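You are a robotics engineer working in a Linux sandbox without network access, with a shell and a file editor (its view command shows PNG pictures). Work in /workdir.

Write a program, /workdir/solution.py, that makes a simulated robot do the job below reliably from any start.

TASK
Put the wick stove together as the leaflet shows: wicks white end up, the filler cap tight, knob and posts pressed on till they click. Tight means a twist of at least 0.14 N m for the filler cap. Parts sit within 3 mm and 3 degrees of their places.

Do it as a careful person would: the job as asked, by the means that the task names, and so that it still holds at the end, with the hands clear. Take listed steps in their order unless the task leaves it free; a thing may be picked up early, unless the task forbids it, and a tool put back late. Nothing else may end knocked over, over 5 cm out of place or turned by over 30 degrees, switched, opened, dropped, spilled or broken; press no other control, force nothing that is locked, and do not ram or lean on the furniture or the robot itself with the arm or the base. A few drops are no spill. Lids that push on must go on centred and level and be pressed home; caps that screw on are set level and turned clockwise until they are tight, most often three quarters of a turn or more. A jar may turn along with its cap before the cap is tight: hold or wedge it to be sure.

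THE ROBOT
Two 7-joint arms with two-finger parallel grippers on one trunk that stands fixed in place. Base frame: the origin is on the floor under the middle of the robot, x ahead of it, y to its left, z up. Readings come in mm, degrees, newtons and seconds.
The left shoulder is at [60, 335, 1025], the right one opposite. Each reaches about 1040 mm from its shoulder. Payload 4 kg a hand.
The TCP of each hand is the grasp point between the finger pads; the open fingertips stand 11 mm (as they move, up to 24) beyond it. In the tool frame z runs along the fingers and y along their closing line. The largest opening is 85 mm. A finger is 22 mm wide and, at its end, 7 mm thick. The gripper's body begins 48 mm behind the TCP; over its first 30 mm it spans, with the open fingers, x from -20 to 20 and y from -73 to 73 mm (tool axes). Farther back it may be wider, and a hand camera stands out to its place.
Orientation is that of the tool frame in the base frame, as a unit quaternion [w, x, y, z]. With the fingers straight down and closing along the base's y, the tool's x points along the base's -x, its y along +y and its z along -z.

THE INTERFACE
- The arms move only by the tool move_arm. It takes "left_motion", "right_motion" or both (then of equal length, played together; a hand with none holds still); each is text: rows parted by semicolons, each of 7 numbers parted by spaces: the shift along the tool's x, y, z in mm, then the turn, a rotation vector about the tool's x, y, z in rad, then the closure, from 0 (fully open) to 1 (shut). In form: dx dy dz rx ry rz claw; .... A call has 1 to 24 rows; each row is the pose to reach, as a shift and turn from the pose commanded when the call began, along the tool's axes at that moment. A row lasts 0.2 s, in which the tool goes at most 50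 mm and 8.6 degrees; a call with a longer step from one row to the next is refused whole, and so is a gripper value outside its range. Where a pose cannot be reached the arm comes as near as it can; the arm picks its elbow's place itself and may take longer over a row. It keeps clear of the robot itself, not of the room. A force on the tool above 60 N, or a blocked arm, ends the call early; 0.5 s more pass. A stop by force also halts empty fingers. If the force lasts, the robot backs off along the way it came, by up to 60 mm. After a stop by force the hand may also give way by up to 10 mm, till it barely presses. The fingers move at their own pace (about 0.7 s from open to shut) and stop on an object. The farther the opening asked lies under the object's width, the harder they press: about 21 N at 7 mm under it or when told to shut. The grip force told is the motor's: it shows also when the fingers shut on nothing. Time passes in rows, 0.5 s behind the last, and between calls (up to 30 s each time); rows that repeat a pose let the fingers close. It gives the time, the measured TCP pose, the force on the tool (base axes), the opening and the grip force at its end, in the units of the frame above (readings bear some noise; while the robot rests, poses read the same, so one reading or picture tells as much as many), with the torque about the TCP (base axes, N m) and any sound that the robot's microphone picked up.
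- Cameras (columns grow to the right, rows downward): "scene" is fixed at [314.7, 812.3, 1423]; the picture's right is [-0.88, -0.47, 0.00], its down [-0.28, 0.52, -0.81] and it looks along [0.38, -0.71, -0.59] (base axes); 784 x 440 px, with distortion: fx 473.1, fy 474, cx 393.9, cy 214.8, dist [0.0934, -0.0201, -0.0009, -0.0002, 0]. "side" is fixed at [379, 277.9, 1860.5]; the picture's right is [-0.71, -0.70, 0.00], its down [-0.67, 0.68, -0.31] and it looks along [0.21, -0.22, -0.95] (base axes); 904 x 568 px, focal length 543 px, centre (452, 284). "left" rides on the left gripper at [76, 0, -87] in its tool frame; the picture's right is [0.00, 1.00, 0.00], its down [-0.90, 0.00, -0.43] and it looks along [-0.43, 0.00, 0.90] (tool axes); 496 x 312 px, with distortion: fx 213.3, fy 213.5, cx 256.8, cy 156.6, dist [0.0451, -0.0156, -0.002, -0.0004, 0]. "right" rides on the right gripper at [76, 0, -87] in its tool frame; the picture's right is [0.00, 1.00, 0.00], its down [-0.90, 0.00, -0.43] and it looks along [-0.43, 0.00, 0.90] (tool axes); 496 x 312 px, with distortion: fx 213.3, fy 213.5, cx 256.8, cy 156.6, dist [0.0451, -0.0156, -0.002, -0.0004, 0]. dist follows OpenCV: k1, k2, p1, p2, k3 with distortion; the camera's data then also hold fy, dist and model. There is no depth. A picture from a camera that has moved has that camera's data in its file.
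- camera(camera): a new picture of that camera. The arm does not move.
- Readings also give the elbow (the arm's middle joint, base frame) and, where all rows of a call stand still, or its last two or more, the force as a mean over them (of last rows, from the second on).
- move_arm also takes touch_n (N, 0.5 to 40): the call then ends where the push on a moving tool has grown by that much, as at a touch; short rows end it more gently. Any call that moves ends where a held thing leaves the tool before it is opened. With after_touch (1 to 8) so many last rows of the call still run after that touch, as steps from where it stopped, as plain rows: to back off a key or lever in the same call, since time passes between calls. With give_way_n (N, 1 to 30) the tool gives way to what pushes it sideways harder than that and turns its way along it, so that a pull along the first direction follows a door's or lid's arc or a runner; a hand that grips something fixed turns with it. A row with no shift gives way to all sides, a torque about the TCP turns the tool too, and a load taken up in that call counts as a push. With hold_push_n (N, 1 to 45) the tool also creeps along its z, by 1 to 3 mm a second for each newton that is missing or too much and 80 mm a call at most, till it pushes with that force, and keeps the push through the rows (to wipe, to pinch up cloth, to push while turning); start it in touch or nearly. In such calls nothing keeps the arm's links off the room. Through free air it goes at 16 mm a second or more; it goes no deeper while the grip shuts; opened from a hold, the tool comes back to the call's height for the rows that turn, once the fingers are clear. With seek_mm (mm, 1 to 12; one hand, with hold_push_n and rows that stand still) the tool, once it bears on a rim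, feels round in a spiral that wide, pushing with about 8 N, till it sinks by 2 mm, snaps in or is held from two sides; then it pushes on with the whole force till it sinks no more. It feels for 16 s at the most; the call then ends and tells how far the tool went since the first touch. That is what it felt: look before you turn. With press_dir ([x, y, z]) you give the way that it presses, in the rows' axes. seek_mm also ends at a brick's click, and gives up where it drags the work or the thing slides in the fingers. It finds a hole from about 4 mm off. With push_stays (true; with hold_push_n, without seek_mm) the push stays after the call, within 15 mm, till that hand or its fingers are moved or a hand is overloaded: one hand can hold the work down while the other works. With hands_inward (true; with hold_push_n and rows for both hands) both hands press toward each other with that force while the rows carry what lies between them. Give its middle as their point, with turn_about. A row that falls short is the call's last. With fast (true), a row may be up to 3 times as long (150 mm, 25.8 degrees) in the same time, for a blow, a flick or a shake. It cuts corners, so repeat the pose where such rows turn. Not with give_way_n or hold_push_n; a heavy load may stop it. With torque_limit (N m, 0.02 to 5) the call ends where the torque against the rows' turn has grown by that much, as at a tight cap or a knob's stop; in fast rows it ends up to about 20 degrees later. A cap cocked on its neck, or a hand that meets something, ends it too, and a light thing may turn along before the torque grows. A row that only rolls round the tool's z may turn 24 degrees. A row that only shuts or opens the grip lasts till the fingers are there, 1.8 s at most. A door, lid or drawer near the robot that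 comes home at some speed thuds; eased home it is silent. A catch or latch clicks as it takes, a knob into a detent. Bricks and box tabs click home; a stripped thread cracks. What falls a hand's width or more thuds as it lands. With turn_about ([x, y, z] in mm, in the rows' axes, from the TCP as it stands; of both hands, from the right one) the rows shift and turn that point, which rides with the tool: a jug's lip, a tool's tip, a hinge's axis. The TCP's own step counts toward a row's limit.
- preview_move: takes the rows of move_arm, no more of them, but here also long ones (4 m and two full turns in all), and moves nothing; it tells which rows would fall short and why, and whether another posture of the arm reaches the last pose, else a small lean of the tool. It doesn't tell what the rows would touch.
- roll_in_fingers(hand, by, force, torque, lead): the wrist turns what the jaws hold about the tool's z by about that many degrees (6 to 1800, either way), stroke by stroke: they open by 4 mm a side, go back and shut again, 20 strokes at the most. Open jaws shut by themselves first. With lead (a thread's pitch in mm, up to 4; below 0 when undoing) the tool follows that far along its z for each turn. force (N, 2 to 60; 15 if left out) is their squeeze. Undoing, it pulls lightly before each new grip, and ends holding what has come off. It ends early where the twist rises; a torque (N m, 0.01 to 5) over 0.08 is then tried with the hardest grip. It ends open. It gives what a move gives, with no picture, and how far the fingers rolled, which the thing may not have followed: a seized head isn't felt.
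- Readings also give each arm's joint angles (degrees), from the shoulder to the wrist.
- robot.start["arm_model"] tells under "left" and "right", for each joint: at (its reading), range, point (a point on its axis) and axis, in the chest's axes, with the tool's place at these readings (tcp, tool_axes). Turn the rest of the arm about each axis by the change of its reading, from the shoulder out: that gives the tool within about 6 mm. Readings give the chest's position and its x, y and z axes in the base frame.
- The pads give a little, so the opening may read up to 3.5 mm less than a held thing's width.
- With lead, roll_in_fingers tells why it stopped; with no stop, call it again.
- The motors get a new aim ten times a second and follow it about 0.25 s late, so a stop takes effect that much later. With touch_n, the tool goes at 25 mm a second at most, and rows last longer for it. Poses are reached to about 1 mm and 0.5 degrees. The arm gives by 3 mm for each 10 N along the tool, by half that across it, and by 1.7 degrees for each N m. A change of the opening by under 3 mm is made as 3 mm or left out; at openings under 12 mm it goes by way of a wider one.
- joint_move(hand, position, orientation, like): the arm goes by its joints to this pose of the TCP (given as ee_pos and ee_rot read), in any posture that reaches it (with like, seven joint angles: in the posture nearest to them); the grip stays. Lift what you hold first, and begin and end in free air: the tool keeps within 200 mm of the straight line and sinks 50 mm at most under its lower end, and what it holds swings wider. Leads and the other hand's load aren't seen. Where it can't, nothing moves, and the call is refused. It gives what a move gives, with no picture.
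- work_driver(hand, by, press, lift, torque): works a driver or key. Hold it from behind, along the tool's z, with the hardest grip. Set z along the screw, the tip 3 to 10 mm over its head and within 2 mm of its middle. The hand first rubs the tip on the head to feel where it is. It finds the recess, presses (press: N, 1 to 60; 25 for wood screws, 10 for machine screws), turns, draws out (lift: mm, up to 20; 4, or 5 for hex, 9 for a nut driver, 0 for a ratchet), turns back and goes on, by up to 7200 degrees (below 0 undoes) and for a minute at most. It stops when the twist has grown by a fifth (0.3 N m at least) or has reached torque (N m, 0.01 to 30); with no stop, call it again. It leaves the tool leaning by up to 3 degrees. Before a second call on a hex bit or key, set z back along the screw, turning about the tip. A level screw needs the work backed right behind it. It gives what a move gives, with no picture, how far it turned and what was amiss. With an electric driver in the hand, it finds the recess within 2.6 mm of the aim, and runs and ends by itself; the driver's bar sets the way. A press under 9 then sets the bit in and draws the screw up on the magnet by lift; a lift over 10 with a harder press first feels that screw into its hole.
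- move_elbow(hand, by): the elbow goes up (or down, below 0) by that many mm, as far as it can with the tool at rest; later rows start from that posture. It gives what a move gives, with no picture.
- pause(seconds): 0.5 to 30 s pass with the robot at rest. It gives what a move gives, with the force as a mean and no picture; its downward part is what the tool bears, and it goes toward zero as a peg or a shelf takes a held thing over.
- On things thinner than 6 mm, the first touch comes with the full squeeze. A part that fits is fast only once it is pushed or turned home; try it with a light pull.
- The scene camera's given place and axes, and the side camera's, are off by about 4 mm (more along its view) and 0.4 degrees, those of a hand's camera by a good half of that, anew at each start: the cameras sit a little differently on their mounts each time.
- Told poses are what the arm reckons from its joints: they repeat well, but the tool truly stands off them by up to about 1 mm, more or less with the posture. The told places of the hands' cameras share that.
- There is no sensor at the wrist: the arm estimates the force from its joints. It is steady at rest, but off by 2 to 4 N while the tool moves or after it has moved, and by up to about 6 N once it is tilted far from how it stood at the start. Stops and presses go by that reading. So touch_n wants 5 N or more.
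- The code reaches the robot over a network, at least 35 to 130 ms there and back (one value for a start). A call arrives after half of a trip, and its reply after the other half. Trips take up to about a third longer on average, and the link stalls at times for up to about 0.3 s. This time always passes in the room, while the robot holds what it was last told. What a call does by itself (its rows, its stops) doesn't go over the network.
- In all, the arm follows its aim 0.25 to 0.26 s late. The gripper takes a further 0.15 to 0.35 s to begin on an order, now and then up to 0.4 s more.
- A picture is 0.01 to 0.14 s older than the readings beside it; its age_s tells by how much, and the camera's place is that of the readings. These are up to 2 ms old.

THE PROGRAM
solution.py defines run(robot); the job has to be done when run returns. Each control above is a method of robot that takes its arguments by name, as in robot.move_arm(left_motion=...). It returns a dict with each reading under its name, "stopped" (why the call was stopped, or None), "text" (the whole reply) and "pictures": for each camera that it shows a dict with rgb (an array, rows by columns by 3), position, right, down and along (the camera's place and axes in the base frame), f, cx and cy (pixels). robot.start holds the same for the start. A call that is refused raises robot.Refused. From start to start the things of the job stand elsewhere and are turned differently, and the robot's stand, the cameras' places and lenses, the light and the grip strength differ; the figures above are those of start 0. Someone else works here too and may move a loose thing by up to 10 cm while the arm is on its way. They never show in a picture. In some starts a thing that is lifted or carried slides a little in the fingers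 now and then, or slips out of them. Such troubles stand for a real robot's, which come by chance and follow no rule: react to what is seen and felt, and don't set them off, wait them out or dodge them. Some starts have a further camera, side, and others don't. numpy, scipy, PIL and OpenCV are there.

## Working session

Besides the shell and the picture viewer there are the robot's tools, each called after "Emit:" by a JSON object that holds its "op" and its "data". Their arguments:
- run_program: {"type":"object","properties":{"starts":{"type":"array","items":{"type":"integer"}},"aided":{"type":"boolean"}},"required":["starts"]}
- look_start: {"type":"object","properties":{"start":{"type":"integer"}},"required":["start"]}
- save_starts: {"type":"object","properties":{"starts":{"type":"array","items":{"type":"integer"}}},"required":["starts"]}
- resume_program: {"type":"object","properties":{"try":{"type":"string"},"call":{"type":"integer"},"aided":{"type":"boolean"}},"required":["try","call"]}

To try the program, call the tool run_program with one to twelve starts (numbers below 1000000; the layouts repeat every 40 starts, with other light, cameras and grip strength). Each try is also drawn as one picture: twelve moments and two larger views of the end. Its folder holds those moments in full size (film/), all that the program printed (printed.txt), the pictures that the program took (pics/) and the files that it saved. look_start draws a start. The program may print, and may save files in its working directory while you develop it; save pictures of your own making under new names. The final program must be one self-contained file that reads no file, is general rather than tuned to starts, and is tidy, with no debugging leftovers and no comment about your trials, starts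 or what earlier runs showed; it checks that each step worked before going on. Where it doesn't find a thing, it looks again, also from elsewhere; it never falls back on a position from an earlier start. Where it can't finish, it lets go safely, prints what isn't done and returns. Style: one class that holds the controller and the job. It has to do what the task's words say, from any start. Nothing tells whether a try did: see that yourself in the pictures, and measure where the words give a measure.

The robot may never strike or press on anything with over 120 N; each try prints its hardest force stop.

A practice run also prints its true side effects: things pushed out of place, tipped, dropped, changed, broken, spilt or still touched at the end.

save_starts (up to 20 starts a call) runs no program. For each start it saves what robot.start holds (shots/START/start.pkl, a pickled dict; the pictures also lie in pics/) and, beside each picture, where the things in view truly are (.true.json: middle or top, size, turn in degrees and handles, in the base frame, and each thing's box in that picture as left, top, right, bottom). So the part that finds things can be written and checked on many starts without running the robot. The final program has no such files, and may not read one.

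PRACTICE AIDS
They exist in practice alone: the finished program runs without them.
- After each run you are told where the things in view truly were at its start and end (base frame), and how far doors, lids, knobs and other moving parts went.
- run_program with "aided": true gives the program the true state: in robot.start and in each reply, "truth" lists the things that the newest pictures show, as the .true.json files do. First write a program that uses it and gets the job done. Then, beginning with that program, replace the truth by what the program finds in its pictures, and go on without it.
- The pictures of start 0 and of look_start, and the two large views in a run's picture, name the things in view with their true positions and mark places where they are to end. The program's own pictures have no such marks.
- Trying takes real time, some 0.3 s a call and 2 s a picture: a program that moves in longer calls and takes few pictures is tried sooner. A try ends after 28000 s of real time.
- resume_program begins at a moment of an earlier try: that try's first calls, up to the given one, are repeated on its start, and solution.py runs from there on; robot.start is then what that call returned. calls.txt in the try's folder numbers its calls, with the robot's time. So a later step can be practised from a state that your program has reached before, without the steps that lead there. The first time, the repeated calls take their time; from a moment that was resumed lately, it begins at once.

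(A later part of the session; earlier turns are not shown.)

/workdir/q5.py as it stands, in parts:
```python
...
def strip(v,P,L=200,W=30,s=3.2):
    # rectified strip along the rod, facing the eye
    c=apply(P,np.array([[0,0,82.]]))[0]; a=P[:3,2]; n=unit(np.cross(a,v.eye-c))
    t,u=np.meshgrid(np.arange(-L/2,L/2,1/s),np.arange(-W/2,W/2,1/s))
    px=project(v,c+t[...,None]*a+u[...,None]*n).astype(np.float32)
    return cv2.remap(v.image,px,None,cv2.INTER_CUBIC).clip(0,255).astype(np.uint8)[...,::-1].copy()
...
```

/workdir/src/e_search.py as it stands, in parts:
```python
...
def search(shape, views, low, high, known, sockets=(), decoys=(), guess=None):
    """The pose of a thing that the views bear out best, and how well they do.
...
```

```bash
cd /workdir; cat src/a_geo.py src/b_models.py
```

```text
"""Put the wick stove together with two arms and their hand cameras.

Every thing is a rigid model made of tubes and boxes. The same models serve to
find the things in the pictures and to keep the hands clear of them. Lengths
are in mm, angles in degrees, and a pose is a 4 x 4 matrix in the base frame.
"""
from contextlib import suppress
from functools import lru_cache
from itertools import combinations, islice, product
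from types import SimpleNamespace as Record

import cv2
import numpy as np
from numpy.lib.stride_tricks import sliding_window_view
from numpy.linalg import inv, norm
from scipy import ndimage
from scipy.spatial.transform import Rotation


# ------------------------------------------------------------------ poses

def shift(x=0, y=0, z=0):
    """Pure translation(s); the arguments broadcast."""
    v = np.stack(np.broadcast_arrays(x, y, z), -1)
    pose = np.tile(np.eye(4), v.shape[:-1] + (1, 1))
    pose[..., :3, 3] = v
    return pose


def turn(x=0, y=0, z=0):
    """Pure rotation(s) by a rotation vector; the arguments broadcast."""
    v = np.stack(np.broadcast_arrays(x, y, z), -1).astype(float)
    pose = np.tile(np.eye(4), v.shape[:-1] + (1, 1))
    matrices = Rotation.from_rotvec(v.reshape(-1, 3), degrees=True).as_matrix()
    pose[..., :3, :3] = matrices.reshape(v.shape[:-1] + (3, 3))
    return pose


def apply(pose, points):
    return points @ np.swapaxes(pose[..., :3, :3], -1, -2) + pose[..., None, :3, 3]


def unit(v):
    return v / (norm(v, axis=-1, keepdims=True) + 1e-9)


def angle(a, b):
    return np.degrees(np.arccos(np.clip((unit(a) * unit(b)).sum(-1), -1, 1)))


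def rotation_vector(pose):
    return Rotation.from_matrix(pose[..., :3, :3]).as_rotvec(degrees=True)


def swing(a, b):
    """The shortest rotation(s) from direction a to direction b."""
    v = unit(np.cross(a, b) + [1e-7, 0, 0]) * angle(a, b)[..., None]
    return turn(*np.moveaxis(v, -1, 0))


def polar(radius, degrees):
    return radius * np.cos(np.radians(degrees)), radius * np.sin(np.radians(degrees))


def grid(*axes):
    return np.stack(np.meshgrid(*axes, indexing="ij"), -1).reshape(-1, len(axes))


def span(low, high, step):
    return np.linspace(low, high, int(np.ceil((high - low) / step)) + 1)


def directions(step):
    """Unit vectors all round, about `step` degrees apart, with straight up, level and straight down among them."""
    return np.array([(*polar(across, a), up) for up, across in zip(*polar(1, np.arange(0, 181, step)))
                     for a in np.linspace(0, 360, max(1, round(360 * across / step)), endpoint=False)])


UP = np.array([0, 0, 1.0])
DOWN = turn(y=180)      # the tool with its fingers straight down


# ------------------------------------------------------------------ solids

def tube(outer, low, high, inner=0, at=(0, 0), colour=None):
    return Record(round=True, inner=inner, outer=outer, low=low, high=high,
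                  pose=shift(*at), back=shift(-at[0], -at[1]), colour=colour)


def box(xs, ys, zs, yaw=0, colour=None):
    low, high = np.sort([xs, ys, zs], axis=1).T
    return Record(round=False, low=low, high=high, pose=turn(z=yaw), back=turn(z=-yaw), colour=colour)


def skin(solid, step, inset=False):
    """Points all over a solid's surface, about `step` apart, or just under it."""
    cut = inset * np.minimum(2, (solid.high - solid.low) / 3)
    low, high = solid.low + cut, solid.high - cut
    if solid.round:
        outer = solid.outer - inset * min(2, (solid.outer - solid.inner) / 2)
        rings = [(r, z) for r in span(solid.inner, outer, step) for z in span(low, high, step)
                 if r == outer or z in (low, high)]
        points = np.array([(*polar(r, a), z) for r, z in rings
                           for a in np.arange(0, 360, 360 / np.ceil(1 + 6.3 * r / step))])
    else:
        points = grid(*(span(a, b, step) for a, b in zip(low, high)))
        points = points[((points == low) | (points == high)).any(1)]
    return apply(solid.pose, points)


def distance(solid, points):
    """Signed distance of points from a solid."""
    x, y, z = apply(solid.back, points).T
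    if solid.round:
        r = np.hypot(x, y)
        radial = np.maximum(r - solid.outer, solid.inner - r) if solid.inner else r - solid.outer
        out = np.array([radial, np.maximum(solid.low - z, z - solid.high)])
    else:
        out = np.array([np.maximum(a - v, v - b) for v, a, b in zip((x, y, z), solid.low, solid.high)])
    return norm(np.maximum(out, 0), axis=0) + np.minimum(out.max(0), 0)


def hides(solid, points, eye, slack=0.4):
    """Whether a solid lies between points and the eye."""
    p = apply(solid.back, points)
    d = apply(solid.back, eye) - p + 1e-9
    axes = slice(2, 3) if solid.round else slice(0, 3)
    t0, t1 = ((face - p[..., axes]) / d[..., axes] for face in (solid.low + slack, solid.high - slack))
    enter, leave = np.minimum(t0, t1).max(-1).clip(0), np.maximum(t0, t1).min(-1).clip(None, 1)
    if not solid.round:
        return enter < leave
    nearest = np.clip(-(p[..., 0] * d[..., 0] + p[..., 1] * d[..., 1]) / (d[..., 0] ** 2 + d[..., 1] ** 2),
                      enter, leave)
    r = [np.hypot(p[..., 0] + t * d[..., 0], p[..., 1] + t * d[..., 1]) for t in (nearest, enter, leave)]
    return (enter < leave) & (r[0] < solid.outer - slack) & (np.maximum(r[1], r[2]) > solid.inner + slack)


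def separation(things, points, horizon=70):
    """Signed distance of points from the nearest of some things, up to the horizon."""
    flat = points.reshape(-1, 3)
    gaps = np.full(len(flat), float(horizon))
    low, high = flat.min(0, initial=np.inf), flat.max(0, initial=-np.inf)
    for thing in things:
        centre, reach = middle(thing), thing.shape.radius + horizon
        if norm(centre - centre.clip(low, high)) < reach:
            near = ((flat - centre) ** 2).sum(1) < reach ** 2
            local = apply(inv(thing.pose), flat[near])
            gaps[near] = np.min([gaps[near]] + [distance(solid, local) for solid in thing.shape.solids], axis=0)
    return gaps.reshape(points.shape[:-1])


def middle(thing):
    return apply(thing.pose, thing.shape.middle[None])[0]


def bottom(thing):
    return apply(thing.pose, thing.shape.points)[:, 2].min()


def top(thing):
    return apply(thing.pose, thing.shape.points)[:, 2].max()


# ------------------------------------------------------------------ the things of the job

def ring(radius, z, at=(0, 0)):
    """Points on a level circle, each with the step to the next."""
    count = 2 * int(7 + 0.35 * radius)
    x, y = polar(radius, np.linspace(0, 360, count, endpoint=False))
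    return np.c_[at[0] + x, at[1] + y, z + 0 * x, 2 * np.pi / count * np.c_[-y, x, 0 * x]]


def line(start, end, step=6, pose=np.eye(4)):
    """Points on a straight edge, each with the step to the next."""
    start, end = apply(pose, np.array([start, end], float))
    count = int(2 + norm(end - start) / step)
    along = (np.arange(count)[:, None] + 0.5) / count
    return np.c_[start + along * (end - start), np.tile((end - start) / count, (count, 1))]


def frame(x, y, z):
    """The edges of a level rectangle with half sides x and y."""
    corners = [(x, y, z), (-x, y, z), (-x, -y, z), (x, -y, z)]
    return [line(corners[k - 1], corners[k]) for k in range(4)]


def model(solids, edges, cell=4, spin=0, level=False, reversible=False, rod=False, mouth=0, plain=False,
          grips=(), entry=0, rise=0, drops=(0,), clicks=0, sinks=0):
    """A rigid thing. The sides of its coloured tubes count as edges, too.

    cell: the step in which it is searched for     spin: the turn after which it looks the same (0 if round)
    level: it can only stand level                 reversible: its two ends are alike
    rod: it is thin and stands in holes            mouth: the radius within which its lower end is hollow
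    entry: how high over its seat it may touch     rise: how high over its seat it clears the stove's parts
    drops: heights from which it may be let go     clicks: the height of its shoulder, if it is pressed home
    sinks: how far it goes down as it is screwed   plain: only its silhouette shows
    """
    points = np.concatenate([skin(s, 2 * cell) for s in solids])
    centre = (points.min(0) + points.max(0)) / 2
    spots = np.concatenate([skin(s, cell, inset=True) for s in solids if s.colour == solids[0].colour or rod])
    spots = np.random.default_rng(0).permutation(spots)[:16 * cell - 20]
    return Record(solids=solids, edges=np.concatenate(edges), points=points, spots=spots, colour=solids[0].colour,
                  middle=centre, radius=norm(points - centre, axis=1).max(), height=points[:, 2].max(),
                  flip=shift(*centre) @ turn(y=180) @ shift(*-centre), cell=cell, spin=spin, level=level,
                  reversible=reversible, rod=rod, mouth=mouth, grips=grips, entry=entry, rise=rise, drops=drops,
                  clicks=clicks, sinks=sinks, plain=plain)


def grip(width, low, high, anchors, depth, x=0, y=0, yaw=0, release=None):
    """A line on a part, from height low to high, that the pads may take: at an anchor, `depth` behind their tips."""
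    return Record(width=width, low=low, high=high, anchors=anchors, depth=depth, x=x, y=y, yaw=yaw,
                  release=release or width + 8)


BOARD_THICKNESS = 12
BURNER = 106.7      # height of the burner's floor over the board
TANK = 62           # height at which wicks and posts rest
NECK, SPINDLE = (-48, 83), (-48, -83)
WICK_HOLES = [polar(38, 22.5 + 45 * k) for k in range(8)]
SOCKETS = [polar(90, a) for a in (60, 180, 300)]
STANDS = {"wick": grid([20, -20], [-54, -18, 18, 54]), "post": grid([0], [40, 0, -40])}      # in the two blocks

# Ranges of log(red / green), log(blue / green) and log(brightness), relative to the board.
# Steel mirrors what it stands on, so it has one range for the board and one for the table.
COLOURS = {
    "wood": [((0.13, 0.21), (-0.24, -0.12), (-1.0, -0.25))],
    "green": [((-0.8, -0.12), (-0.2, 0.05), (-1.8, -0.3))],
    "red": [((0.55, 1.5), (-0.2, 0.2), (-1.8, -0.2))],
    "brass": [((-0.1, 0.35), (-0.9, -0.4), (-1.0, 0.4))],
    "iron": [((-0.07, 0.04), (0.07, 0.2), (-2.2, -0.75))],
    "cotton": [((-0.03, 0.05), (-0.07, 0.05), (-0.55, 0.4))],
    "steel": [((-0.03, 0.1), (-0.14, 0.04), (-2.0, -0.45)), ((0.1, 0.4), (-0.45, -0.1), (-2.8, -1.25))],
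}

MODELS = {
    "stove": model(
        [tube(116.4, 0, 57, colour="green"), tube(104, 57, TANK + 1), tube(43, TANK, BURNER - 4),
         tube(67.9, BURNER - 4, BURNER), tube(67.9, BURNER, 114.5, 65), tube(25.5, BURNER, 114.5),
         tube(46.6, BURNER, 111.5, 44.5), tube(10.2, TANK, 95.4, at=NECK), tube(6.6, TANK, 87, at=SPINDLE),
         tube(3, 87, 96, at=SPINDLE)] + [tube(10.65, TANK, 77, 6.5, at) for at in SOCKETS],
        [ring(116.4, 57), ring(67.9, 114.5), ring(25, 114.5), ring(8.6, 95.4, NECK), ring(6.6, 87, SPINDLE)]
        + [ring(5.7, BURNER, at) for at in WICK_HOLES] + [ring(r, 77, at) for at in SOCKETS for r in (7.8, 10.65)],
        spin=360, level=True, cell=8),
    "bench": model([box((-225, 135), (-430, 430), (-BOARD_THICKNESS, 0)),
                    box((-250, 500), (-730, 470), (-400, -BOARD_THICKNESS))], frame(1, 1, 0), cell=100),
    "counter": model([box((-700, -290), (-1000, -580), (0, 185)), box((-700, -370), (-1000, -760), (185, 340))],
                     frame(1, 1, 0), cell=100),
    "pot": model([tube(135, 0, 220, at=(290, -540))], frame(1, 1, 0), cell=30),
    "wick block": model([box((-36, 36), (-70, 70), (0, 25), colour="wood")], frame(36, 70, 25) + frame(36, 70, 0),
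                        spin=180, level=True),
    "post block": model([box((-16, 16), (-56, 56), (0, 35), colour="wood")], frame(16, 56, 35) + frame(16, 56, 0),
                        spin=180, level=True),
    "backdrop": model([box((200, 600), (-800, 470), (0, 120)), box((240, 600), (-800, 470), (120, 400))],
                      frame(1, 1, 0), cell=100),
    "knob": model(
        [tube(13, 0, 13.5, colour="red"), tube(11, 13.5, 17, colour="red")],
        [ring(13, 0), ring(13, 13.5), ring(11, 17)],
        mouth=7, plain=True, grips=[grip(26, 0, 14, [9], 7)], entry=8, rise=20, clicks=17),
    "filler cap": model(
        [tube(15, 0, 16, 12.5, colour="brass"), tube(13.5, 13.5, 16, colour="brass")],
        [ring(15, 0), ring(14.5, 16), ring(12.5, 0), ring(12.5, 13.5)],
        mouth=11.5, grips=[grip(30, 0, 16, [9], 7)], entry=5.5, rise=18, sinks=6),
    "wick": model(
        [tube(3.8, 0, 40, colour="steel"), tube(3.8, 40, 64, colour="cotton")], [ring(3.8, z) for z in (0, 40, 64)],
        rod=True, grips=[grip(7.6, 25, 64, [55, 49, 43], 9, release=14), grip(7.6, 0, 25, [8], 9, release=14)],
        entry=45, rise=70, drops=(10, 18, 26)),
    "inner chimney": model(
        [tube(29, 0, 85, 27.3, colour="steel")], [ring(r, z) for r in (29, 27.3) for z in (0, 85)],
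        reversible=True, cell=5, grips=[grip(58, 0, 85, [70, 55], 13)], entry=8, rise=28),
    "flame spreader": model(
        [tube(26, 0, 6, colour="iron"), tube(29.6, 6, 8.5, colour="iron"), tube(6, 8.5, 26, colour="iron")],
        [ring(29.6, 8.5), ring(29.6, 6), ring(6, 26), ring(26, 0)],
        grips=[grip(12, 10, 26, [18.5], 8), grip(59, 4, 10, [7], 5)], entry=6, rise=18),
    "outer chimney": model(
        [tube(49, 0, 90, 47.4, colour="steel")], [ring(r, z) for r in (49, 47.4) for z in (0, 90)],
        reversible=True, cell=6, grips=[grip(2, 0, 90, [84], 8, y=48.2, release=8)], entry=8, rise=116),
    "heat shield": model(
        [tube(64, 0, 105, 62.8, colour="green")], [ring(r, z) for r in (64, 62.8) for z in (0, 105)],
        reversible=True, cell=6, grips=[grip(2, 0, 105, [99], 7, y=63.4, release=9)], entry=8, rise=116),
    "post": model(
        [tube(6, 0, 155, colour="steel"), tube(3, 155, 164, colour="steel")], [ring(6, 0), ring(6, 155), ring(3, 162)],
        rod=True, grips=[grip(12, 60, 155, [138, 110, 84, 149], 14), grip(12, 0, 60, [8], 14)],
        entry=15, rise=27, clicks=155),
    "pan support": model(
        [tube(103.8, 0, 3, 72.7, colour="iron")]
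        + [box((30, 103), (-1.8, 1.8), (3, 20), yaw, colour="iron") for yaw in range(0, 360, 60)],
        [ring(103.8, 3), ring(72.7, 3)] + [ring(4.2, 3, polar(90, a)) for a in (30, 150, 270)]
        + [line((30, y, z), (72, y, z), 8, turn(z=yaw)) for yaw, y, z in grid(range(0, 360, 60), (-1.8, 1.8), (3, 20))],
        spin=120, cell=6, grips=[grip(3.6, 3, 20, [11], 9, x=39, yaw=yaw) for yaw in (0, 60)], entry=9, rise=20),
}


def rack(rod):
    """The model of a block with a rod in each of its stands."""
    block, radius, height = MODELS[f"{rod} block"], MODELS[rod].solids[0].outer, MODELS[rod].height
    return model(block.solids + [tube(radius, block.height, height, at=at, colour="steel") for at in STANDS[rod]],
                 [block.edges] + [ring(radius, height, at)[::2] for at in STANDS[rod]], spin=180, level=True)


MODELS.update({f"{rod} rack": rack(rod) for rod in STANDS})

# The leaflet's steps in their order: a part and its seat on the stove.
STEPS = ([("knob", shift(*SPINDLE, 88)), ("filler cap", shift(*NECK, 90))]
         + [("wick", shift(*hole, TANK)) for hole in WICK_HOLES]
         + [("inner chimney", shift(z=BURNER)), ("flame spreader", shift(z=BURNER + 79)),
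            ("outer chimney", shift(z=BURNER)), ("heat shield", shift(z=BURNER))]
         + [("post", shift(*socket, TANK)) for socket in SOCKETS]
         + [("pan support", shift(z=TANK + 155) @ turn(z=30))])


def make_thing(name, pose):
    """A thing where it stands.

    sure: it was seen there from close by      lost: it may be anywhere
    seated: its step is done                   fast: it has clicked
    decoys: where it was looked for in vain    heading: where its top may point, as it didn't fit otherwise
    """
    return Record(name=name, shape=MODELS[name], pose=pose, views=[], sure=False, lost=False, seated=False, fast=False,
                  decoys=[], heading=np.zeros(3), setbacks=0)


def misfit(shape, pose, seat):
    """How far a part is off a seat, in units of what is allowed: 3 mm and 3 degrees."""
    error = inv(seat) @ pose
    lean = angle(error[:3, 2] * (np.sign(error[2, 2]) if shape.reversible else 1), UP)
    twist = np.degrees(np.arctan2(error[1, 0], error[0, 0])) if shape.spin else 0
    twist = abs((twist + shape.spin / 2) % (shape.spin or 1) - shape.spin / 2)
    offset = apply(error, shape.middle[None])[0] - shape.middle
    return max(norm(offset - offset[2].clip(-shape.sinks, 0) * UP), lean, twist) / 3
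```

```bash
cd /workdir; cat h_dev.py; ls runs | tail -60; grep -h "try_hole\|inspect" runs/033_start164/log.txt | head -40
```

```text
# ================================================================== development wrapper
import pickle, time, traceback
np.set_printoptions(precision=1, suppress=True, linewidth=250)
_N = {'stove wick': 'wick', 'wick knob': 'knob', 'support post': 'post'}
def _truth(r):
    t = r.get('truth') or []
    return t['things'] if isinstance(t, dict) else t
class _Proxy:
    def __init__(s, robot, dev): s._r, s._d, s.start, s.Refused, s.n = robot, dev, robot.start, robot.Refused, 0
    def __getattr__(s, name):
        def f(**k):
            s.n += 1
            try: r = getattr(s._r, name)(**k)
            except s.Refused as e: s._d.note('REFUSED', name, e); raise
            if name == 'camera': s._d.truth = _truth(r); s._d.npic += 1; return r
            h = k.get('hand') or ('left' if 'left_motion' in k else 'right')
            extra = [l[:170].replace('the force on the tool changed by as much as was asked', 'TOUCH').split('; the commanded')[0] for l in r['text'].split('\n') if not l.startswith(('t:', 'left_', 'right_', 'chest', 'left joints', 'right joints'))]
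            s._d.calls.write(f"{s.n} t{r['t']} {name[:5]} {h[0]} n{k.get(h+'_motion','').count(';')+1} {({a:b for a,b in k.items() if 'motion' not in a and a not in ('hand','position','orientation','like')} or '')} p{r[h+'_ee_pos']} F{r[h+'_contact_force']} w{r[h+'_grip_width']} f{r[h+'_finger_force']} J{np.round(r[h+'_joint angles']).astype(int).tolist()} {extra or ''}\n")
            odd = [e for e in extra if 'TOUCH' not in e and not e.startswith(('fingers rolled', 'strokes'))]
            if odd: s._d.note('   !', odd)
            return r
        return f
class Dev(StoveAssembly):
    def __init__(s, robot):
        s.log, s.calls, s.truth, s.npic, s.rec, s.stack = open('log.txt', 'w', 1), open('moves.txt', 'w', 1), [], 0, [], []
        super().__init__(_Proxy(robot, s))
    def note(s, *a):
        print(f"{s.robot.n}/{s.npic}", *a, file=s.log); print('#', *a, file=s.calls)
    def err(s, t):
        c = [u for u in s.truth if _N.get(u['name'], u['name']) == t.name]
        if not c: return ''
        P = apply(t.pose, t.shape.points); m = (P.min(0) + P.max(0)) / 2; u = min(c, key=lambda u: norm(m - u['centre']))
        return f"err{m-u['centre']} T{angle(t.pose[:3,2],UP):.0f}/{u['tilt']}"
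    def state(s): return [(t.name, t.pose, t.seated, t.lost) for t in s.things]
    def shoot(s, arm):
        sh = super().shoot(arm); L = arm.load
        s.rec.append(dict(k=s.npic, why=tuple(s.stack), hand=arm.name, tool=sh.tool, opening=sh.opening, things=s.state(), truth=s.truth, load=L and (L.part.name, L.hold, L.grip), part=[t is getattr(s, 'cur', None) for t in s.things + [getattr(s, 'cur', None)]].index(True)))
        return sh
def _wrap(name, after):
    def f(s, *a, **k):
        s.stack.append(name); t0 = time.process_time()
        if name in ('bring', 'locate'): s.cur = a[0]
        try: r = getattr(StoveAssembly, name)(s, *a, **k)
        except Trouble as e:
            if not getattr(e, 'told', 0): s.note('TROUBLE', '>'.join(s.stack), e, _last); e.told = 1
            raise
        finally: s.stack.pop()
        m = after and after(s, r, *a)
        if m: s.note(' ' * len(s.stack) + name, m + (f' cpu{time.process_time()-t0:.0f}' if time.process_time() - t0 > 6 else ''))
        return r
    setattr(Dev, name, f)
_last = {'ev': 0}
def _spy(name):
    g = globals()[name]
    def f(*a, **k):
        r = g(*a, **k)
        if name == 'search': _last['s'] = round(float(r[1]), 2); _found[0] = r[0]
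        elif np.ndim(r) == 0: _last['ev'] = round(float(r), 2)
        return r
    globals()[name] = f
_spy('search'); _spy('presence')
def _m(M, at): return f"{apply(M,at[None])[0]-at}r{rotation_vector(M)}"
_wrap('take_stock', lambda s, r: f"S{s.stove.pose[:3,3]} yaw{rotation_vector(s.stove.pose)[2]:.1f} " )
_wrap('locate', lambda s, r, p: f"{p.name} {middle(p)-s.stove.pose[:3,3]} T{angle(p.pose[:3,2],UP):.0f} {_last} {s.err(p)}")
_wrap('plan_aside', lambda s, p, t: 'none' if not p else f"{p.arm.name} c{p.cost:.1f} o{p.opening} pitch{angle(p.grasp[:3,2],-UP):.0f} at{p.grasp[:3,3]} to{p.goal[:3,3]-s.stove.pose[:3,3]} drop{p.drop}")
_wrap('plan_fitting', lambda s, p, t, *a: 'lay_aside' not in s.stack and (f"{t.name} none" if not p else f"{t.name} {p.arm.name} c{p.cost:.1f} w{p.grip.width}/{p.opening} pitch{angle(p.grasp[:3,2],-UP):.0f} at{p.grasp[:3,3]} drop{p.drop}"))
_wrap('pick', lambda s, r, p, pl: f"ev{_last['ev']} moved{(p.pose-pl.pose)[:3,3]} w{s.width(pl.arm)} f{s.reading[pl.arm.name+'_finger_force']} {s.err(p)}")
def _sight(s, arm, view):
    h = arm.load.hold; s.rec[-1]['why'] += ('sight',); s.stack.append('sight'); M = StoveAssembly.sight(s, arm, view); s.stack.pop(); p = arm.load.part
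    s.note(f"   sight hold{_m(arm.load.hold@inv(h),h[:3,3])} {s.err(p)}"); return M
Dev.sight = _sight
_wrap('register', lambda s, M, v: s.stack[-1] == 'insert' and f"{_m(M,s.cur.pose[:3,3])} {s.err(s.cur)}")
def _go(s, arm, goal, step=35, touch=None):
    r = StoveAssembly.go(s, arm, goal, step, touch)
    if step == 1.3 and s.stack[-1] == 'insert': s.note(f"   tap {r} z{s.cur.pose[2,3]-s.stove.pose[2,3]:.1f} F{s.reading[arm.name+'_contact_force']}")
    return r
Dev.go = _go
_wrap('insert', None)
_wrap('inspect', lambda s, r, p: f"{_last}" if p.shape.rod else f"{_last} misfit{min(misfit(p.shape,_found[0],x) for x in [p.pose]+s.open_seats(p.name)):.2f} {s.err(make_thing(p.name,_found[0]))}")
_found = [None]
_wrap('press', lambda s, r, arm, p: f"{p.fast} F{s.reading[arm.name+'_contact_force']}")
_wrap('confirm', lambda s, r, p, arm: f"ev{_last['ev']} misfit{min(misfit(p.shape,p.pose,s.stove.pose@st.seat) for st in s.open_steps(p.name)):.2f} {s.err(p)}")
def _tb(name):
    g = getattr(Dev, name)
    def f(s, *a, **k):
        try: return g(s, *a, **k)
        except (Trouble, s.robot.Refused): raise
        except Exception: s.note(traceback.format_exc()); raise
    setattr(Dev, name, f)
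for _n in ('complete', 'take_stock', 'find_rods'): _tb(_n)
_wrap('find_in_holes', lambda s, r, *a: f"{r} {_last}")
for _n in ('survey', 'bring', 'secure', 'look_closely', 'travel', 'park', 'release', 'empty_hands', 'update_others'): _wrap(_n, None)
for _n in ('tighten', 'press_from_above', 'lay_aside'): _wrap(_n, lambda s, r, *a: 'done')
def run(robot):
    s = Dev(robot); t0 = time.time()
    try: s.run()
    except Exception: s.note(traceback.format_exc()); print(traceback.format_exc()[-600:])
    s.note(f"END t{s.reading['t']} real{time.time()-t0:.0f} cpu{time.process_time():.0f} mem{__import__('resource').getrusage(0).ru_maxrss>>10}")
    pickle.dump(dict(rec=s.rec, mount={a.name: a.mount for a in s.arms}, white={a.name: a.white for a in s.arms}, things=s.state()), open('rec.pkl', 'wb'))
026_start57
026_start58
026_start61
026_start78
027_start102
027_start104
027_start107
027_start109
027_start111
027_start113
027_start57
027_start99
028_start121
028_start123
028_start125
028_start130
028_start132
028_start136
028_start140
028_start146
029_start121
029_start123
029_start125
029_start130
029_start132
029_start136
029_start140
029_start146
030_start103
030_start110
030_start117
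030_start128
030_start85
030_start90
030_start93
030_start98
031_start147
031_start148
031_start149
031_start150
031_start151
031_start152
031_start153
031_start154
032_start155
032_start156
032_start157
032_start158
032_start159
032_start160
032_start161
032_start162
033_start163
033_start164
033_start165
033_start166
033_start167
033_start168
033_start169
033_start170
219/44  inspect {'ev': 0.38, 's': 0.34}
242/50  inspect {'ev': 0.31, 's': 0.34}
269/56  inspect {'ev': 0.38, 's': 0.34}
293/62  inspect {'ev': 0.34, 's': 0.34}
318/68  inspect {'ev': 0.38, 's': 0.34}
342/74 TROUBLE bring>inspect it isn't in its hole {'ev': 0.18, 's': 0.34}
370/82  inspect {'ev': 0.24, 's': 0.34}
395/88 TROUBLE bring>inspect it isn't in its hole {'ev': 0.13, 's': 0.34}
453/110  inspect {'ev': 0.27, 's': 0.43} misfit0.58 err[ 0.4  0.5 -0.8] T1/0
485/118  inspect {'ev': 0.29, 's': 0.34} misfit0.31 err[-0.2  0.1 -0. ] T1/0
519/126  inspect {'ev': 0.23, 's': 0.47} misfit0.51 err[ 0.6  0.2 -1.7] T0/0
548/134  inspect {'ev': 0.2, 's': 0.4} misfit0.58 err[-0.4 -0.  -1.4] T1/0
662/164  inspect {'ev': 0.32, 's': 0.42} misfit0.22 err[-0.9  0.  -0.2] T0/0
```

```bash
cd /workdir; python - <<'E'
import glob,re,collections
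import numpy as np
ev=[]
for f in sorted(glob.glob('runs/0[23]*/log.txt')):
    if int(f[5:8])<22: continue
    for l in open(f):
        m=re.search(r"inspect \{'ev': ([\d.]+), 's': [\d.]+\}\s*$",l)
        if m: ev.append(float(m.group(1)))
        if "isn't in its hole" in l or 'find_in_holes' in l or "can't be seen" in l: print(f[5:-8],l.strip()[:130])
print(len(ev),np.percentile(ev,[0,1,5,10,50]))
E
```

```text
022_start2 555/126   find_in_holes False {'ev': 0.16, 's': 0.29}
022_start22 502/114   find_in_holes True {'ev': 0.39, 's': 0.22}
022_start22 518/117   find_in_holes True {'ev': 0.34, 's': 0.22}
022_start22 577/128   find_in_holes True {'ev': 0.37, 's': 0.22}
022_start23 303/61   find_in_holes True {'ev': 0.06, 's': 0.38}
022_start23 530/117   find_in_holes True {'ev': 0.35, 's': 0.32}
022_start8 519/118   find_in_holes True {'ev': 0.33, 's': 0.23}
023_start68 469/101   find_in_holes False {'ev': 0.14, 's': 0.21}
023_start68 495/113   find_in_holes False {'ev': 0.03, 's': 0.12}
023_start68 538/126   find_in_holes True {'ev': 0.03, 's': 0.15}
023_start68 556/129   find_in_holes True {'ev': 0.02, 's': 0.15}
023_start68 588/133   find_in_holes True {'ev': 0.3, 's': 0.15}
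023_start68 606/136   find_in_holes True {'ev': 0.3, 's': 0.15}
024_start106 1237/196   find_in_holes True {'ev': 0.3, 's': 0.23}
024_start74 578/132   find_in_holes False {'ev': 0.21, 's': 0.29}
024_start75 582/139   find_in_holes True {'ev': 0.32, 's': 0.33}
024_start76 233/45   find_in_holes False {'ev': 0.05, 's': 0.37}
024_start76 274/56   find_in_holes False {'ev': 0.18, 's': 0.23}
025_start49 578/132 TROUBLE bring>confirm it can't be seen on its seat {'ev': 0.09, 's': 0.42}
025_start52 413/92 TROUBLE bring>confirm it can't be seen on its seat {'ev': 0.09, 's': 0.37}
025_start55 602/146 TROUBLE bring>confirm it can't be seen on its seat {'ev': 0.08, 's': 0.44}
026_start50 535/131   find_in_holes True {'ev': 0.34, 's': 0.22}
026_start57 696/191   find_in_holes False {'ev': 0.08, 's': 0.14}
026_start57 719/201   find_in_holes False {'ev': 0.08, 's': 0.06}
026_start57 757/214   find_in_holes False {'ev': 0.09, 's': 0.05}
026_start57 780/224   find_in_holes False {'ev': 0.09, 's': 0.06}
026_start57 817/237   find_in_holes False {'ev': 0.07, 's': 0.04}
026_start57 843/247   find_in_holes False {'ev': 0.07, 's': 0.06}
026_start78 246/47 TROUBLE bring>confirm it can't be seen on its seat {'ev': 0.11, 's': 0.34}
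026_start78 251/49   find_in_holes True {'ev': 0.06, 's': 0.34}
027_start104 580/139   find_in_holes True {'ev': 0.29, 's': 0.36}
027_start107 672/164   find_in_holes False {'ev': 0.23, 's': 0.39}
027_start107 696/174   find_in_holes False {'ev': 0.23, 's': 0.03}
027_start107 769/194   find_in_holes False {'ev': 0.08, 's': 0.13}
027_start107 802/207   find_in_holes False {'ev': 0.1, 's': 0.22}
027_start107 835/220   find_in_holes False {'ev': 0.1, 's': 0.22}
027_start107 875/233   find_in_holes False {'ev': 0.1, 's': 0.19}
027_start107 917/246   find_in_holes False {'ev': 0.09, 's': 0.22}
027_start107 950/259   find_in_holes False {'ev': 0.09, 's': 0.21}
027_start107 990/272   find_in_holes False {'ev': 0.11, 's': 0.22}
027_start107 1030/285   find_in_holes False {'ev': 0.1, 's': 0.21}
027_start107 1064/298   find_in_holes False {'ev': 0.1, 's': 0.2}
027_start109 349/78   find_in_holes True {'ev': 0.1, 's': 0.36}
027_start111 548/131   find_in_holes True {'ev': 0.37, 's': 0.37}
027_start57 531/129   find_in_holes False {'ev': 0.12, 's': 0.37}
027_start57 558/139   find_in_holes False {'ev': 0.12, 's': 0.7}
027_start57 598/150   find_in_holes False {'ev': 0.3, 's': 0.6}
027_start57 684/168 TROUBLE bring>confirm it can't be seen on its seat {'ev': 0.04, 's': 0.55}
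027_start57 688/170   find_in_holes False {'ev': 0.09, 's': 0.55}
027_start57 732/181   find_in_holes False {'ev': 0.16, 's': 0.63}
027_start57 808/198   find_in_holes False {'ev': 0.14, 's': 0.8}
027_start57 841/211   find_in_holes False {'ev': 0.1, 's': 0.33}
027_start57 897/227   find_in_holes False {'ev': 0.1, 's': 0.71}
027_start57 927/240   find_in_holes False {'ev': 0.1, 's': 0.35}
027_start57 978/254 TROUBLE bring>confirm it can't be seen on its seat {'ev': 0.08, 's': 0.42}
027_start57 982/256   find_in_holes False {'ev': 0.08, 's': 0.42}
027_start57 1014/269   find_in_holes False {'ev': 0.07, 's': 0.42}
027_start57 1103/285 TROUBLE bring>confirm it can't be seen on its seat {'ev': 0.03, 's': 0.34}
027_start57 1108/287   find_in_holes False {'ev': 0.02, 's': 0.34}
027_start57 1133/297   find_in_holes False {'ev': 0.02, 's': 0.67}
027_start57 1158/307   find_in_holes False {'ev': 0.02, 's': 0.68}
027_start57 1184/317   find_in_holes False {'ev': 0.02, 's': 0.66}
027_start57 1209/327   find_in_holes False {'ev': 0.02, 's': 0.67}
029_start121 306/67   find_in_holes False {'ev': 0.06, 's': 0.32}
029_start121 348/78   find_in_holes False {'ev': 0.21, 's': 0.19}
029_start121 376/88   find_in_holes False {'ev': 0.21, 's': 0.69}
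029_start121 422/99   find_in_holes False {'ev': 0.42, 's': 0.64}
029_start121 492/118   find_in_holes True {'ev': 0.45, 's': 0.58}
029_start121 525/125   find_in_holes False {'ev': 0.57, 's': 0.58}
029_start121 566/136   find_in_holes False {'ev': 0.52, 's': 0.39}
029_start121 893/239   find_in_holes False {'ev': 0.14, 's': 0.37}
029_start121 948/254   find_in_holes False {'ev': 0.16, 's': 0.55}
029_start121 986/265   find_in_holes False {'ev': 0.35, 's': 0.92}
029_start121 1049/282   find_in_holes False {'ev': 0.05, 's': 0.88}
029_start121 1148/299   find_in_holes False {'ev': 0.09, 's': 0.75}
029_start121 1243/316   find_in_holes False {'ev': 0.01, 's': 0.38}
029_start121 1328/332 TROUBLE bring>confirm it can't be seen on its seat {'ev': 0.05, 's': 0.36}
029_start121 1333/334   find_in_holes False {'ev': 0.03, 's': 0.36}
029_start121 1371/345   find_in_holes False {'ev': 0.42, 's': 0.79}
029_start123 424/111   find_in_holes True {'ev': 0.52, 's': 0.36}
029_start123 457/118   find_in_holes False {'ev': 0.43, 's': 0.36}
029_start123 519/135   find_in_holes False {'ev': 0.48, 's': 0.64}
029_start123 559/146   find_in_holes False {'ev': 0.64, 's': 0.47}
029_start123 861/238   find_in_holes False {'ev': 0.25, 's': 0.38}
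029_start123 899/249   find_in_holes False {'ev': 0.25, 's': 0.73}
029_start123 960/266   find_in_holes False {'ev': 0.07, 's': 0.92}
029_start123 1021/283   find_in_holes False {'ev': 0.04, 's': 0.83}
029_start123 1117/300   find_in_holes False {'ev': 0.08, 's': 0.49}
029_start123 1153/311   find_in_holes False {'ev': 0.56, 's': 0.46}
029_start123 1178/321   find_in_holes False {'ev': 0.56, 's': 0.86}
029_start123 1206/331   find_in_holes False {'ev': 0.56, 's': 0.77}
029_start123 1207/331   find_in_holes False {'ev': 0.56, 's': 0.77}
029_start125 375/85   find_in_holes False {'ev': 0.53, 's': 0.38}
029_start125 440/104   find_in_holes True {'ev': 0.09, 's': 0.66}
029_start125 479/113   find_in_holes False {'ev': 0.05, 's': 0.66}
029_start125 794/205   find_in_holes False {'ev': 0.14, 's': 0.39}
029_start125 849/220   find_in_holes False {'ev': 0.16, 's': 0.48}
029_start125 887/231   find_in_holes False {'ev': 0.25, 's': 0.7}
029_start125 946/248   find_in_holes True {'ev': 0.03, 's': 1.09}
029_start125 953/249   find_in_holes False {'ev': 0.17, 's': 1.09}
029_start125 991/260   find_in_holes False {'ev': 0.22, 's': 0.67}
029_start130 301/67   find_in_holes True {'ev': 0.63, 's': 0.37}
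029_start130 340/76   find_in_holes True {'ev': 0.07, 's': 0.37}
029_start130 379/85   find_in_holes False {'ev': 0.08, 's': 0.37}
029_start130 647/166   find_in_holes False {'ev': 0.15, 's': 0.37}
029_start130 706/182   find_in_holes True {'ev': 0.29, 's': 0.5}
029_start130 726/185   find_in_holes False {'ev': 0.02, 's': 0.5}
029_start130 826/200   find_in_holes False {'ev': 0.41, 's': 0.44}
029_start130 907/216 TROUBLE bring>confirm it can't be seen on its seat {'ev': 0.06, 's': 0.59}
029_start130 919/219   find_in_holes True {'ev': 0.02, 's': 0.59}
029_start130 954/225   find_in_holes True {'ev': 0.31, 's': 0.59}
029_start130 996/231   find_in_holes False {'ev': 0.03, 's': 0.59}
029_start130 1057/247   find_in_holes True {'ev': 0.3, 's': 0.48}
029_start130 1063/247   find_in_holes False {'ev': 0.3, 's': 0.48}
029_start130 1128/261 TROUBLE bring>confirm it can't be seen on its seat {'ev': 0.03, 's': 0.66}
029_start130 1133/263   find_in_holes False {'ev': 0.04, 's': 0.66}
029_start130 1192/277 TROUBLE bring>confirm it can't be seen on its seat {'ev': 0.02, 's': 0.39}
029_start130 1196/279   find_in_holes False {'ev': 0.06, 's': 0.39}
029_start130 1275/295 TROUBLE bring>confirm it can't be seen on its seat {'ev': 0.0, 's': 0.41}
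029_start130 1280/297   find_in_holes False {'ev': 0.02, 's': 0.41}
029_start130 1319/310   find_in_holes False {'ev': 0.02, 's': 0.19}
029_start130 1358/323   find_in_holes False {'ev': 0.03, 's': 0.21}
029_start130 1400/336   find_in_holes False {'ev': 0.02, 's': 0.22}
029_start132 292/65   find_in_holes False {'ev': 0.44, 's': 0.33}
029_start132 358/84   find_in_holes False {'ev': 0.1, 's': 0.52}
029_start132 422/103   find_in_holes True {'ev': 0.65, 's': 0.22}
029_start132 715/187   find_in_holes False {'ev': 0.08, 's': 0.36}
029_start132 751/198   find_in_holes False {'ev': 0.19, 's': 0.88}
029_start132 808/213   find_in_holes False {'ev': 0.3, 's': 0.85}
029_start132 843/224   find_in_holes False {'ev': 0.24, 's': 0.77}
029_start132 907/241   find_in_holes False {'ev': 0.07, 's': 0.68}
029_start132 1005/256   find_in_holes False {'ev': 0.38, 's': 0.79}
029_start132 1101/271   find_in_holes False {'ev': 0.41, 's': 0.8}
029_start132 1136/282   find_in_holes False {'ev': 0.39, 's': 0.77}
029_start132 1179/295   find_in_holes False {'ev': 0.05, 's': 0.22}
029_start136 304/67   find_in_holes True {'ev': 0.74, 's': 0.37}
029_start136 343/76   find_in_holes True {'ev': 0.06, 's': 0.37}
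029_start136 382/85   find_in_holes True {'ev': 0.05, 's': 0.37}
029_start136 652/167   find_in_holes False {'ev': 0.21, 's': 0.36}
029_start136 680/179   find_in_holes False {'ev': 0.07, 's': 0.04}
029_start136 721/193   find_in_holes False {'ev': 0.14, 's': 0.19}
029_start136 754/206   find_in_holes False {'ev': 0.14, 's': 0.24}
029_start136 807/221   find_in_holes False {'ev': 0.25, 's': 0.24}
029_start136 863/237   find_in_holes False {'ev': 0.07, 's': 0.65}
029_start136 901/250   find_in_holes False {'ev': 0.06, 's': 0.26}
029_start136 932/263   find_in_holes False {'ev': 0.07, 's': 0.21}
029_start136 964/276   find_in_holes False {'ev': 0.05, 's': 0.22}
029_start136 995/289   find_in_holes False {'ev': 0.05, 's': 0.23}
029_start136 1034/302   find_in_holes False {'ev': 0.07, 's': 0.21}
029_start140 299/67   find_in_holes False {'ev': 0.04, 's': 0.33}
029_start140 341/81   find_in_holes False {'ev': 0.1, 's': 0.38}
029_start140 383/92   find_in_holes False {'ev': 0.82, 's': 1.24}
029_start140 452/111   find_in_holes False {'ev': 0.04, 's': 0.54}
029_start140 518/130   find_in_holes True {'ev': 0.05, 's': 0.37}
029_start140 852/231   find_in_holes False {'ev': 0.21, 's': 0.3}
029_start140 878/243   find_in_holes False {'ev': 0.08, 's': 0.1}
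029_start140 910/254   find_in_holes False {'ev': 0.21, 's': 0.06}
029_start140 959/267   find_in_holes False {'ev': 0.06, 's': 0.45}
029_start140 1018/281 TROUBLE bring>confirm it can't be seen on its seat {'ev': 0.06, 's': 0.52}
029_start140 1031/284   find_in_holes True {'ev': 0.05, 's': 0.52}
029_start140 1039/287   find_in_holes True {'ev': 0.06, 's': 0.52}
029_start140 1087/293 TROUBLE bring>confirm it can't be seen on its seat {'ev': 0.03, 's': 0.52}
029_start140 1091/295   find_in_holes False {'ev': 0.08, 's': 0.52}
029_start140 1134/306   find_in_holes False {'ev': 0.16, 's': 0.53}
029_start140 1191/322   find_in_holes False {'ev': 0.04, 's': 0.63}
029_start146 306/67   find_in_holes True {'ev': 0.55, 's': 0.27}
029_start146 345/76   find_in_holes False {'ev': 0.09, 's': 0.27}
029_start146 407/93   find_in_holes False {'ev': 0.48, 's': 0.26}
029_start146 737/196   find_in_holes False {'ev': 0.15, 's': 0.37}
029_start146 793/211   find_in_holes False {'ev': 0.17, 's': 0.78}
029_start146 829/222   find_in_holes False {'ev': 0.13, 's': 0.34}
029_start146 875/236   find_in_holes False {'ev': 0.03, 's': 0.32}
029_start146 923/250   find_in_holes False {'ev': 0.29, 's': 0.28}
029_start146 974/264 TROUBLE bring>confirm it can't be seen on its seat {'ev': 0.08, 's': 1.02}
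029_start146 979/266   find_in_holes False {'ev': 0.1, 's': 1.02}
029_start146 1011/279   find_in_holes False {'ev': 0.1, 's': 0.24}
029_start146 1043/292   find_in_holes False {'ev': 0.1, 's': 0.23}
029_start146 1075/305   find_in_holes False {'ev': 0.1, 's': 0.24}
029_start146 1106/318   find_in_holes False {'ev': 0.09, 's': 0.23}
030_start103 245/66   find_in_holes False {'ev': 0.26, 's': 0.39}
030_start103 284/77   find_in_holes False {'ev': 0.34, 's': 0.83}
030_start103 341/92   find_in_holes False {'ev': 0.28, 's': 0.9}
030_start103 367/103   find_in_holes False {'ev': 0.03, 's': 0.22}
030_start103 414/118   find_in_holes False {'ev': 0.07, 's': 0.21}
030_start103 467/132   find_in_holes False {'ev': 0.44, 's': 0.81}
030_start103 505/145   find_in_holes False {'ev': 0.07, 's': 0.17}
030_start103 543/158   find_in_holes False {'ev': 0.08, 's': 0.19}
030_start103 587/171   find_in_holes False {'ev': 0.08, 's': 0.19}
030_start103 631/184   find_in_holes False {'ev': 0.09, 's': 0.22}
030_start110 318/98   find_in_holes False {'ev': 0.28, 's': 0.37}
030_start110 377/113   find_in_holes False {'ev': 0.3, 's': 0.72}
030_start110 432/128   find_in_holes False {'ev': 0.04, 's': 0.57}
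030_start110 472/139   find_in_holes False {'ev': 0.33, 's': 0.65}
030_start110 537/155   find_in_holes False {'ev': 0.03, 's': 0.96}
030_start117 223/66   find_in_holes False {'ev': 0.22, 's': 0.37}
030_start117 286/81   find_in_holes False {'ev': 0.21, 's': 0.69}
030_start117 329/92   find_in_holes False {'ev': 0.31, 's': 0.57}
030_start117 387/107   find_in_holes False {'ev': 0.22, 's': 0.98}
030_start128 198/55   find_in_holes True {'ev': 0.42, 's': 0.31}
030_start128 205/56   find_in_holes False {'ev': 0.17, 's': 0.31}
030_start128 249/68   find_in_holes False {'ev': 0.15, 's': 0.76}
030_start85 234/66   find_in_holes False {'ev': 0.13, 's': 0.32}
030_start85 270/77   find_in_holes False {'ev': 0.37, 's': 0.74}
030_start85 331/92   find_in_holes False {'ev': 0.16, 's': 1.03}
030_start85 353/102   find_in_holes False {'ev': 0.16, 's': 0.13}
030_start85 393/114   find_in_holes False {'ev': 0.32, 's': 0.22}
030_start90 262/79   find_in_holes True {'ev': 0.34, 's': 0.4}
030_start90 297/86   find_in_holes False {'ev': 0.07, 's': 0.4}
030_start90 321/96   find_in_holes False {'ev': 0.07, 's': 0.08}
030_start90 367/110   find_in_holes False {'ev': 0.05, 's': 0.15}
030_start93 275/82   find_in_holes False {'ev': 0.2, 's': 0.32}
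030_start93 322/93   find_in_holes False {'ev': 0.21, 's': 0.71}
030_start93 391/110   find_in_holes False {'ev': 0.04, 's': 0.95}
030_start93 455/128   find_in_holes True {'ev': 0.34, 's': 0.42}
030_start93 460/130   find_in_holes True {'ev': 0.3, 's': 0.42}
030_start93 465/132   find_in_holes True {'ev': 0.33, 's': 0.42}
030_start93 470/134   find_in_holes True {'ev': 0.29, 's': 0.42}
030_start98 229/68   find_in_holes False {'ev': 0.05, 's': 0.36}
030_start98 255/78   find_in_holes False {'ev': 0.05, 's': 0.17}
030_start98 305/91   find_in_holes False {'ev': 0.04, 's': 0.55}
030_start98 367/108   find_in_holes False {'ev': 0.07, 's': 0.29}
030_start98 391/118   find_in_holes False {'ev': 0.07, 's': 0.06}
030_start98 429/129   find_in_holes False {'ev': 0.44, 's': 0.99}
030_start98 465/140   find_in_holes False {'ev': 0.27, 's': 0.77}
031_start151 219/42 TROUBLE bring>confirm it can't be seen on its seat {'ev': 0.11, 's': 0.3}
031_start151 223/44   find_in_holes True {'ev': 0.03, 's': 0.3}
031_start151 242/48 TROUBLE bring>confirm it can't be seen on its seat {'ev': 0.12, 's': 0.3}
031_start151 246/50   find_in_holes True {'ev': 0.03, 's': 0.3}
031_start151 340/72 TROUBLE bring>confirm it can't be seen on its seat {'ev': 0.1, 's': 0.3}
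031_start151 344/74   find_in_holes True {'ev': 0.05, 's': 0.3}
032_start157 535/131   find_in_holes True {'ev': 0.35, 's': 0.36}
032_start158 661/162   find_in_holes True {'ev': 0.38, 's': 0.39}
032_start159 592/137   find_in_holes False {'ev': 0.17, 's': 0.33}
032_start159 629/148   find_in_holes False {'ev': 0.23, 's': 0.89}
032_start162 651/159   find_in_holes True {'ev': 0.38, 's': 0.38}
032_start162 700/170   find_in_holes True {'ev': 0.03, 's': 0.38}
033_start164 342/74 TROUBLE bring>inspect it isn't in its hole {'ev': 0.18, 's': 0.34}
033_start164 346/76   find_in_holes True {'ev': 0.04, 's': 0.34}
033_start164 395/88 TROUBLE bring>inspect it isn't in its hole {'ev': 0.13, 's': 0.34}
033_start164 399/90   find_in_holes False {'ev': 0.13, 's': 0.34}
033_start164 426/102   find_in_holes True {'ev': 0.27, 's': 0.17}
394 [0.24   0.27   0.3065 0.33   0.43  ]
```

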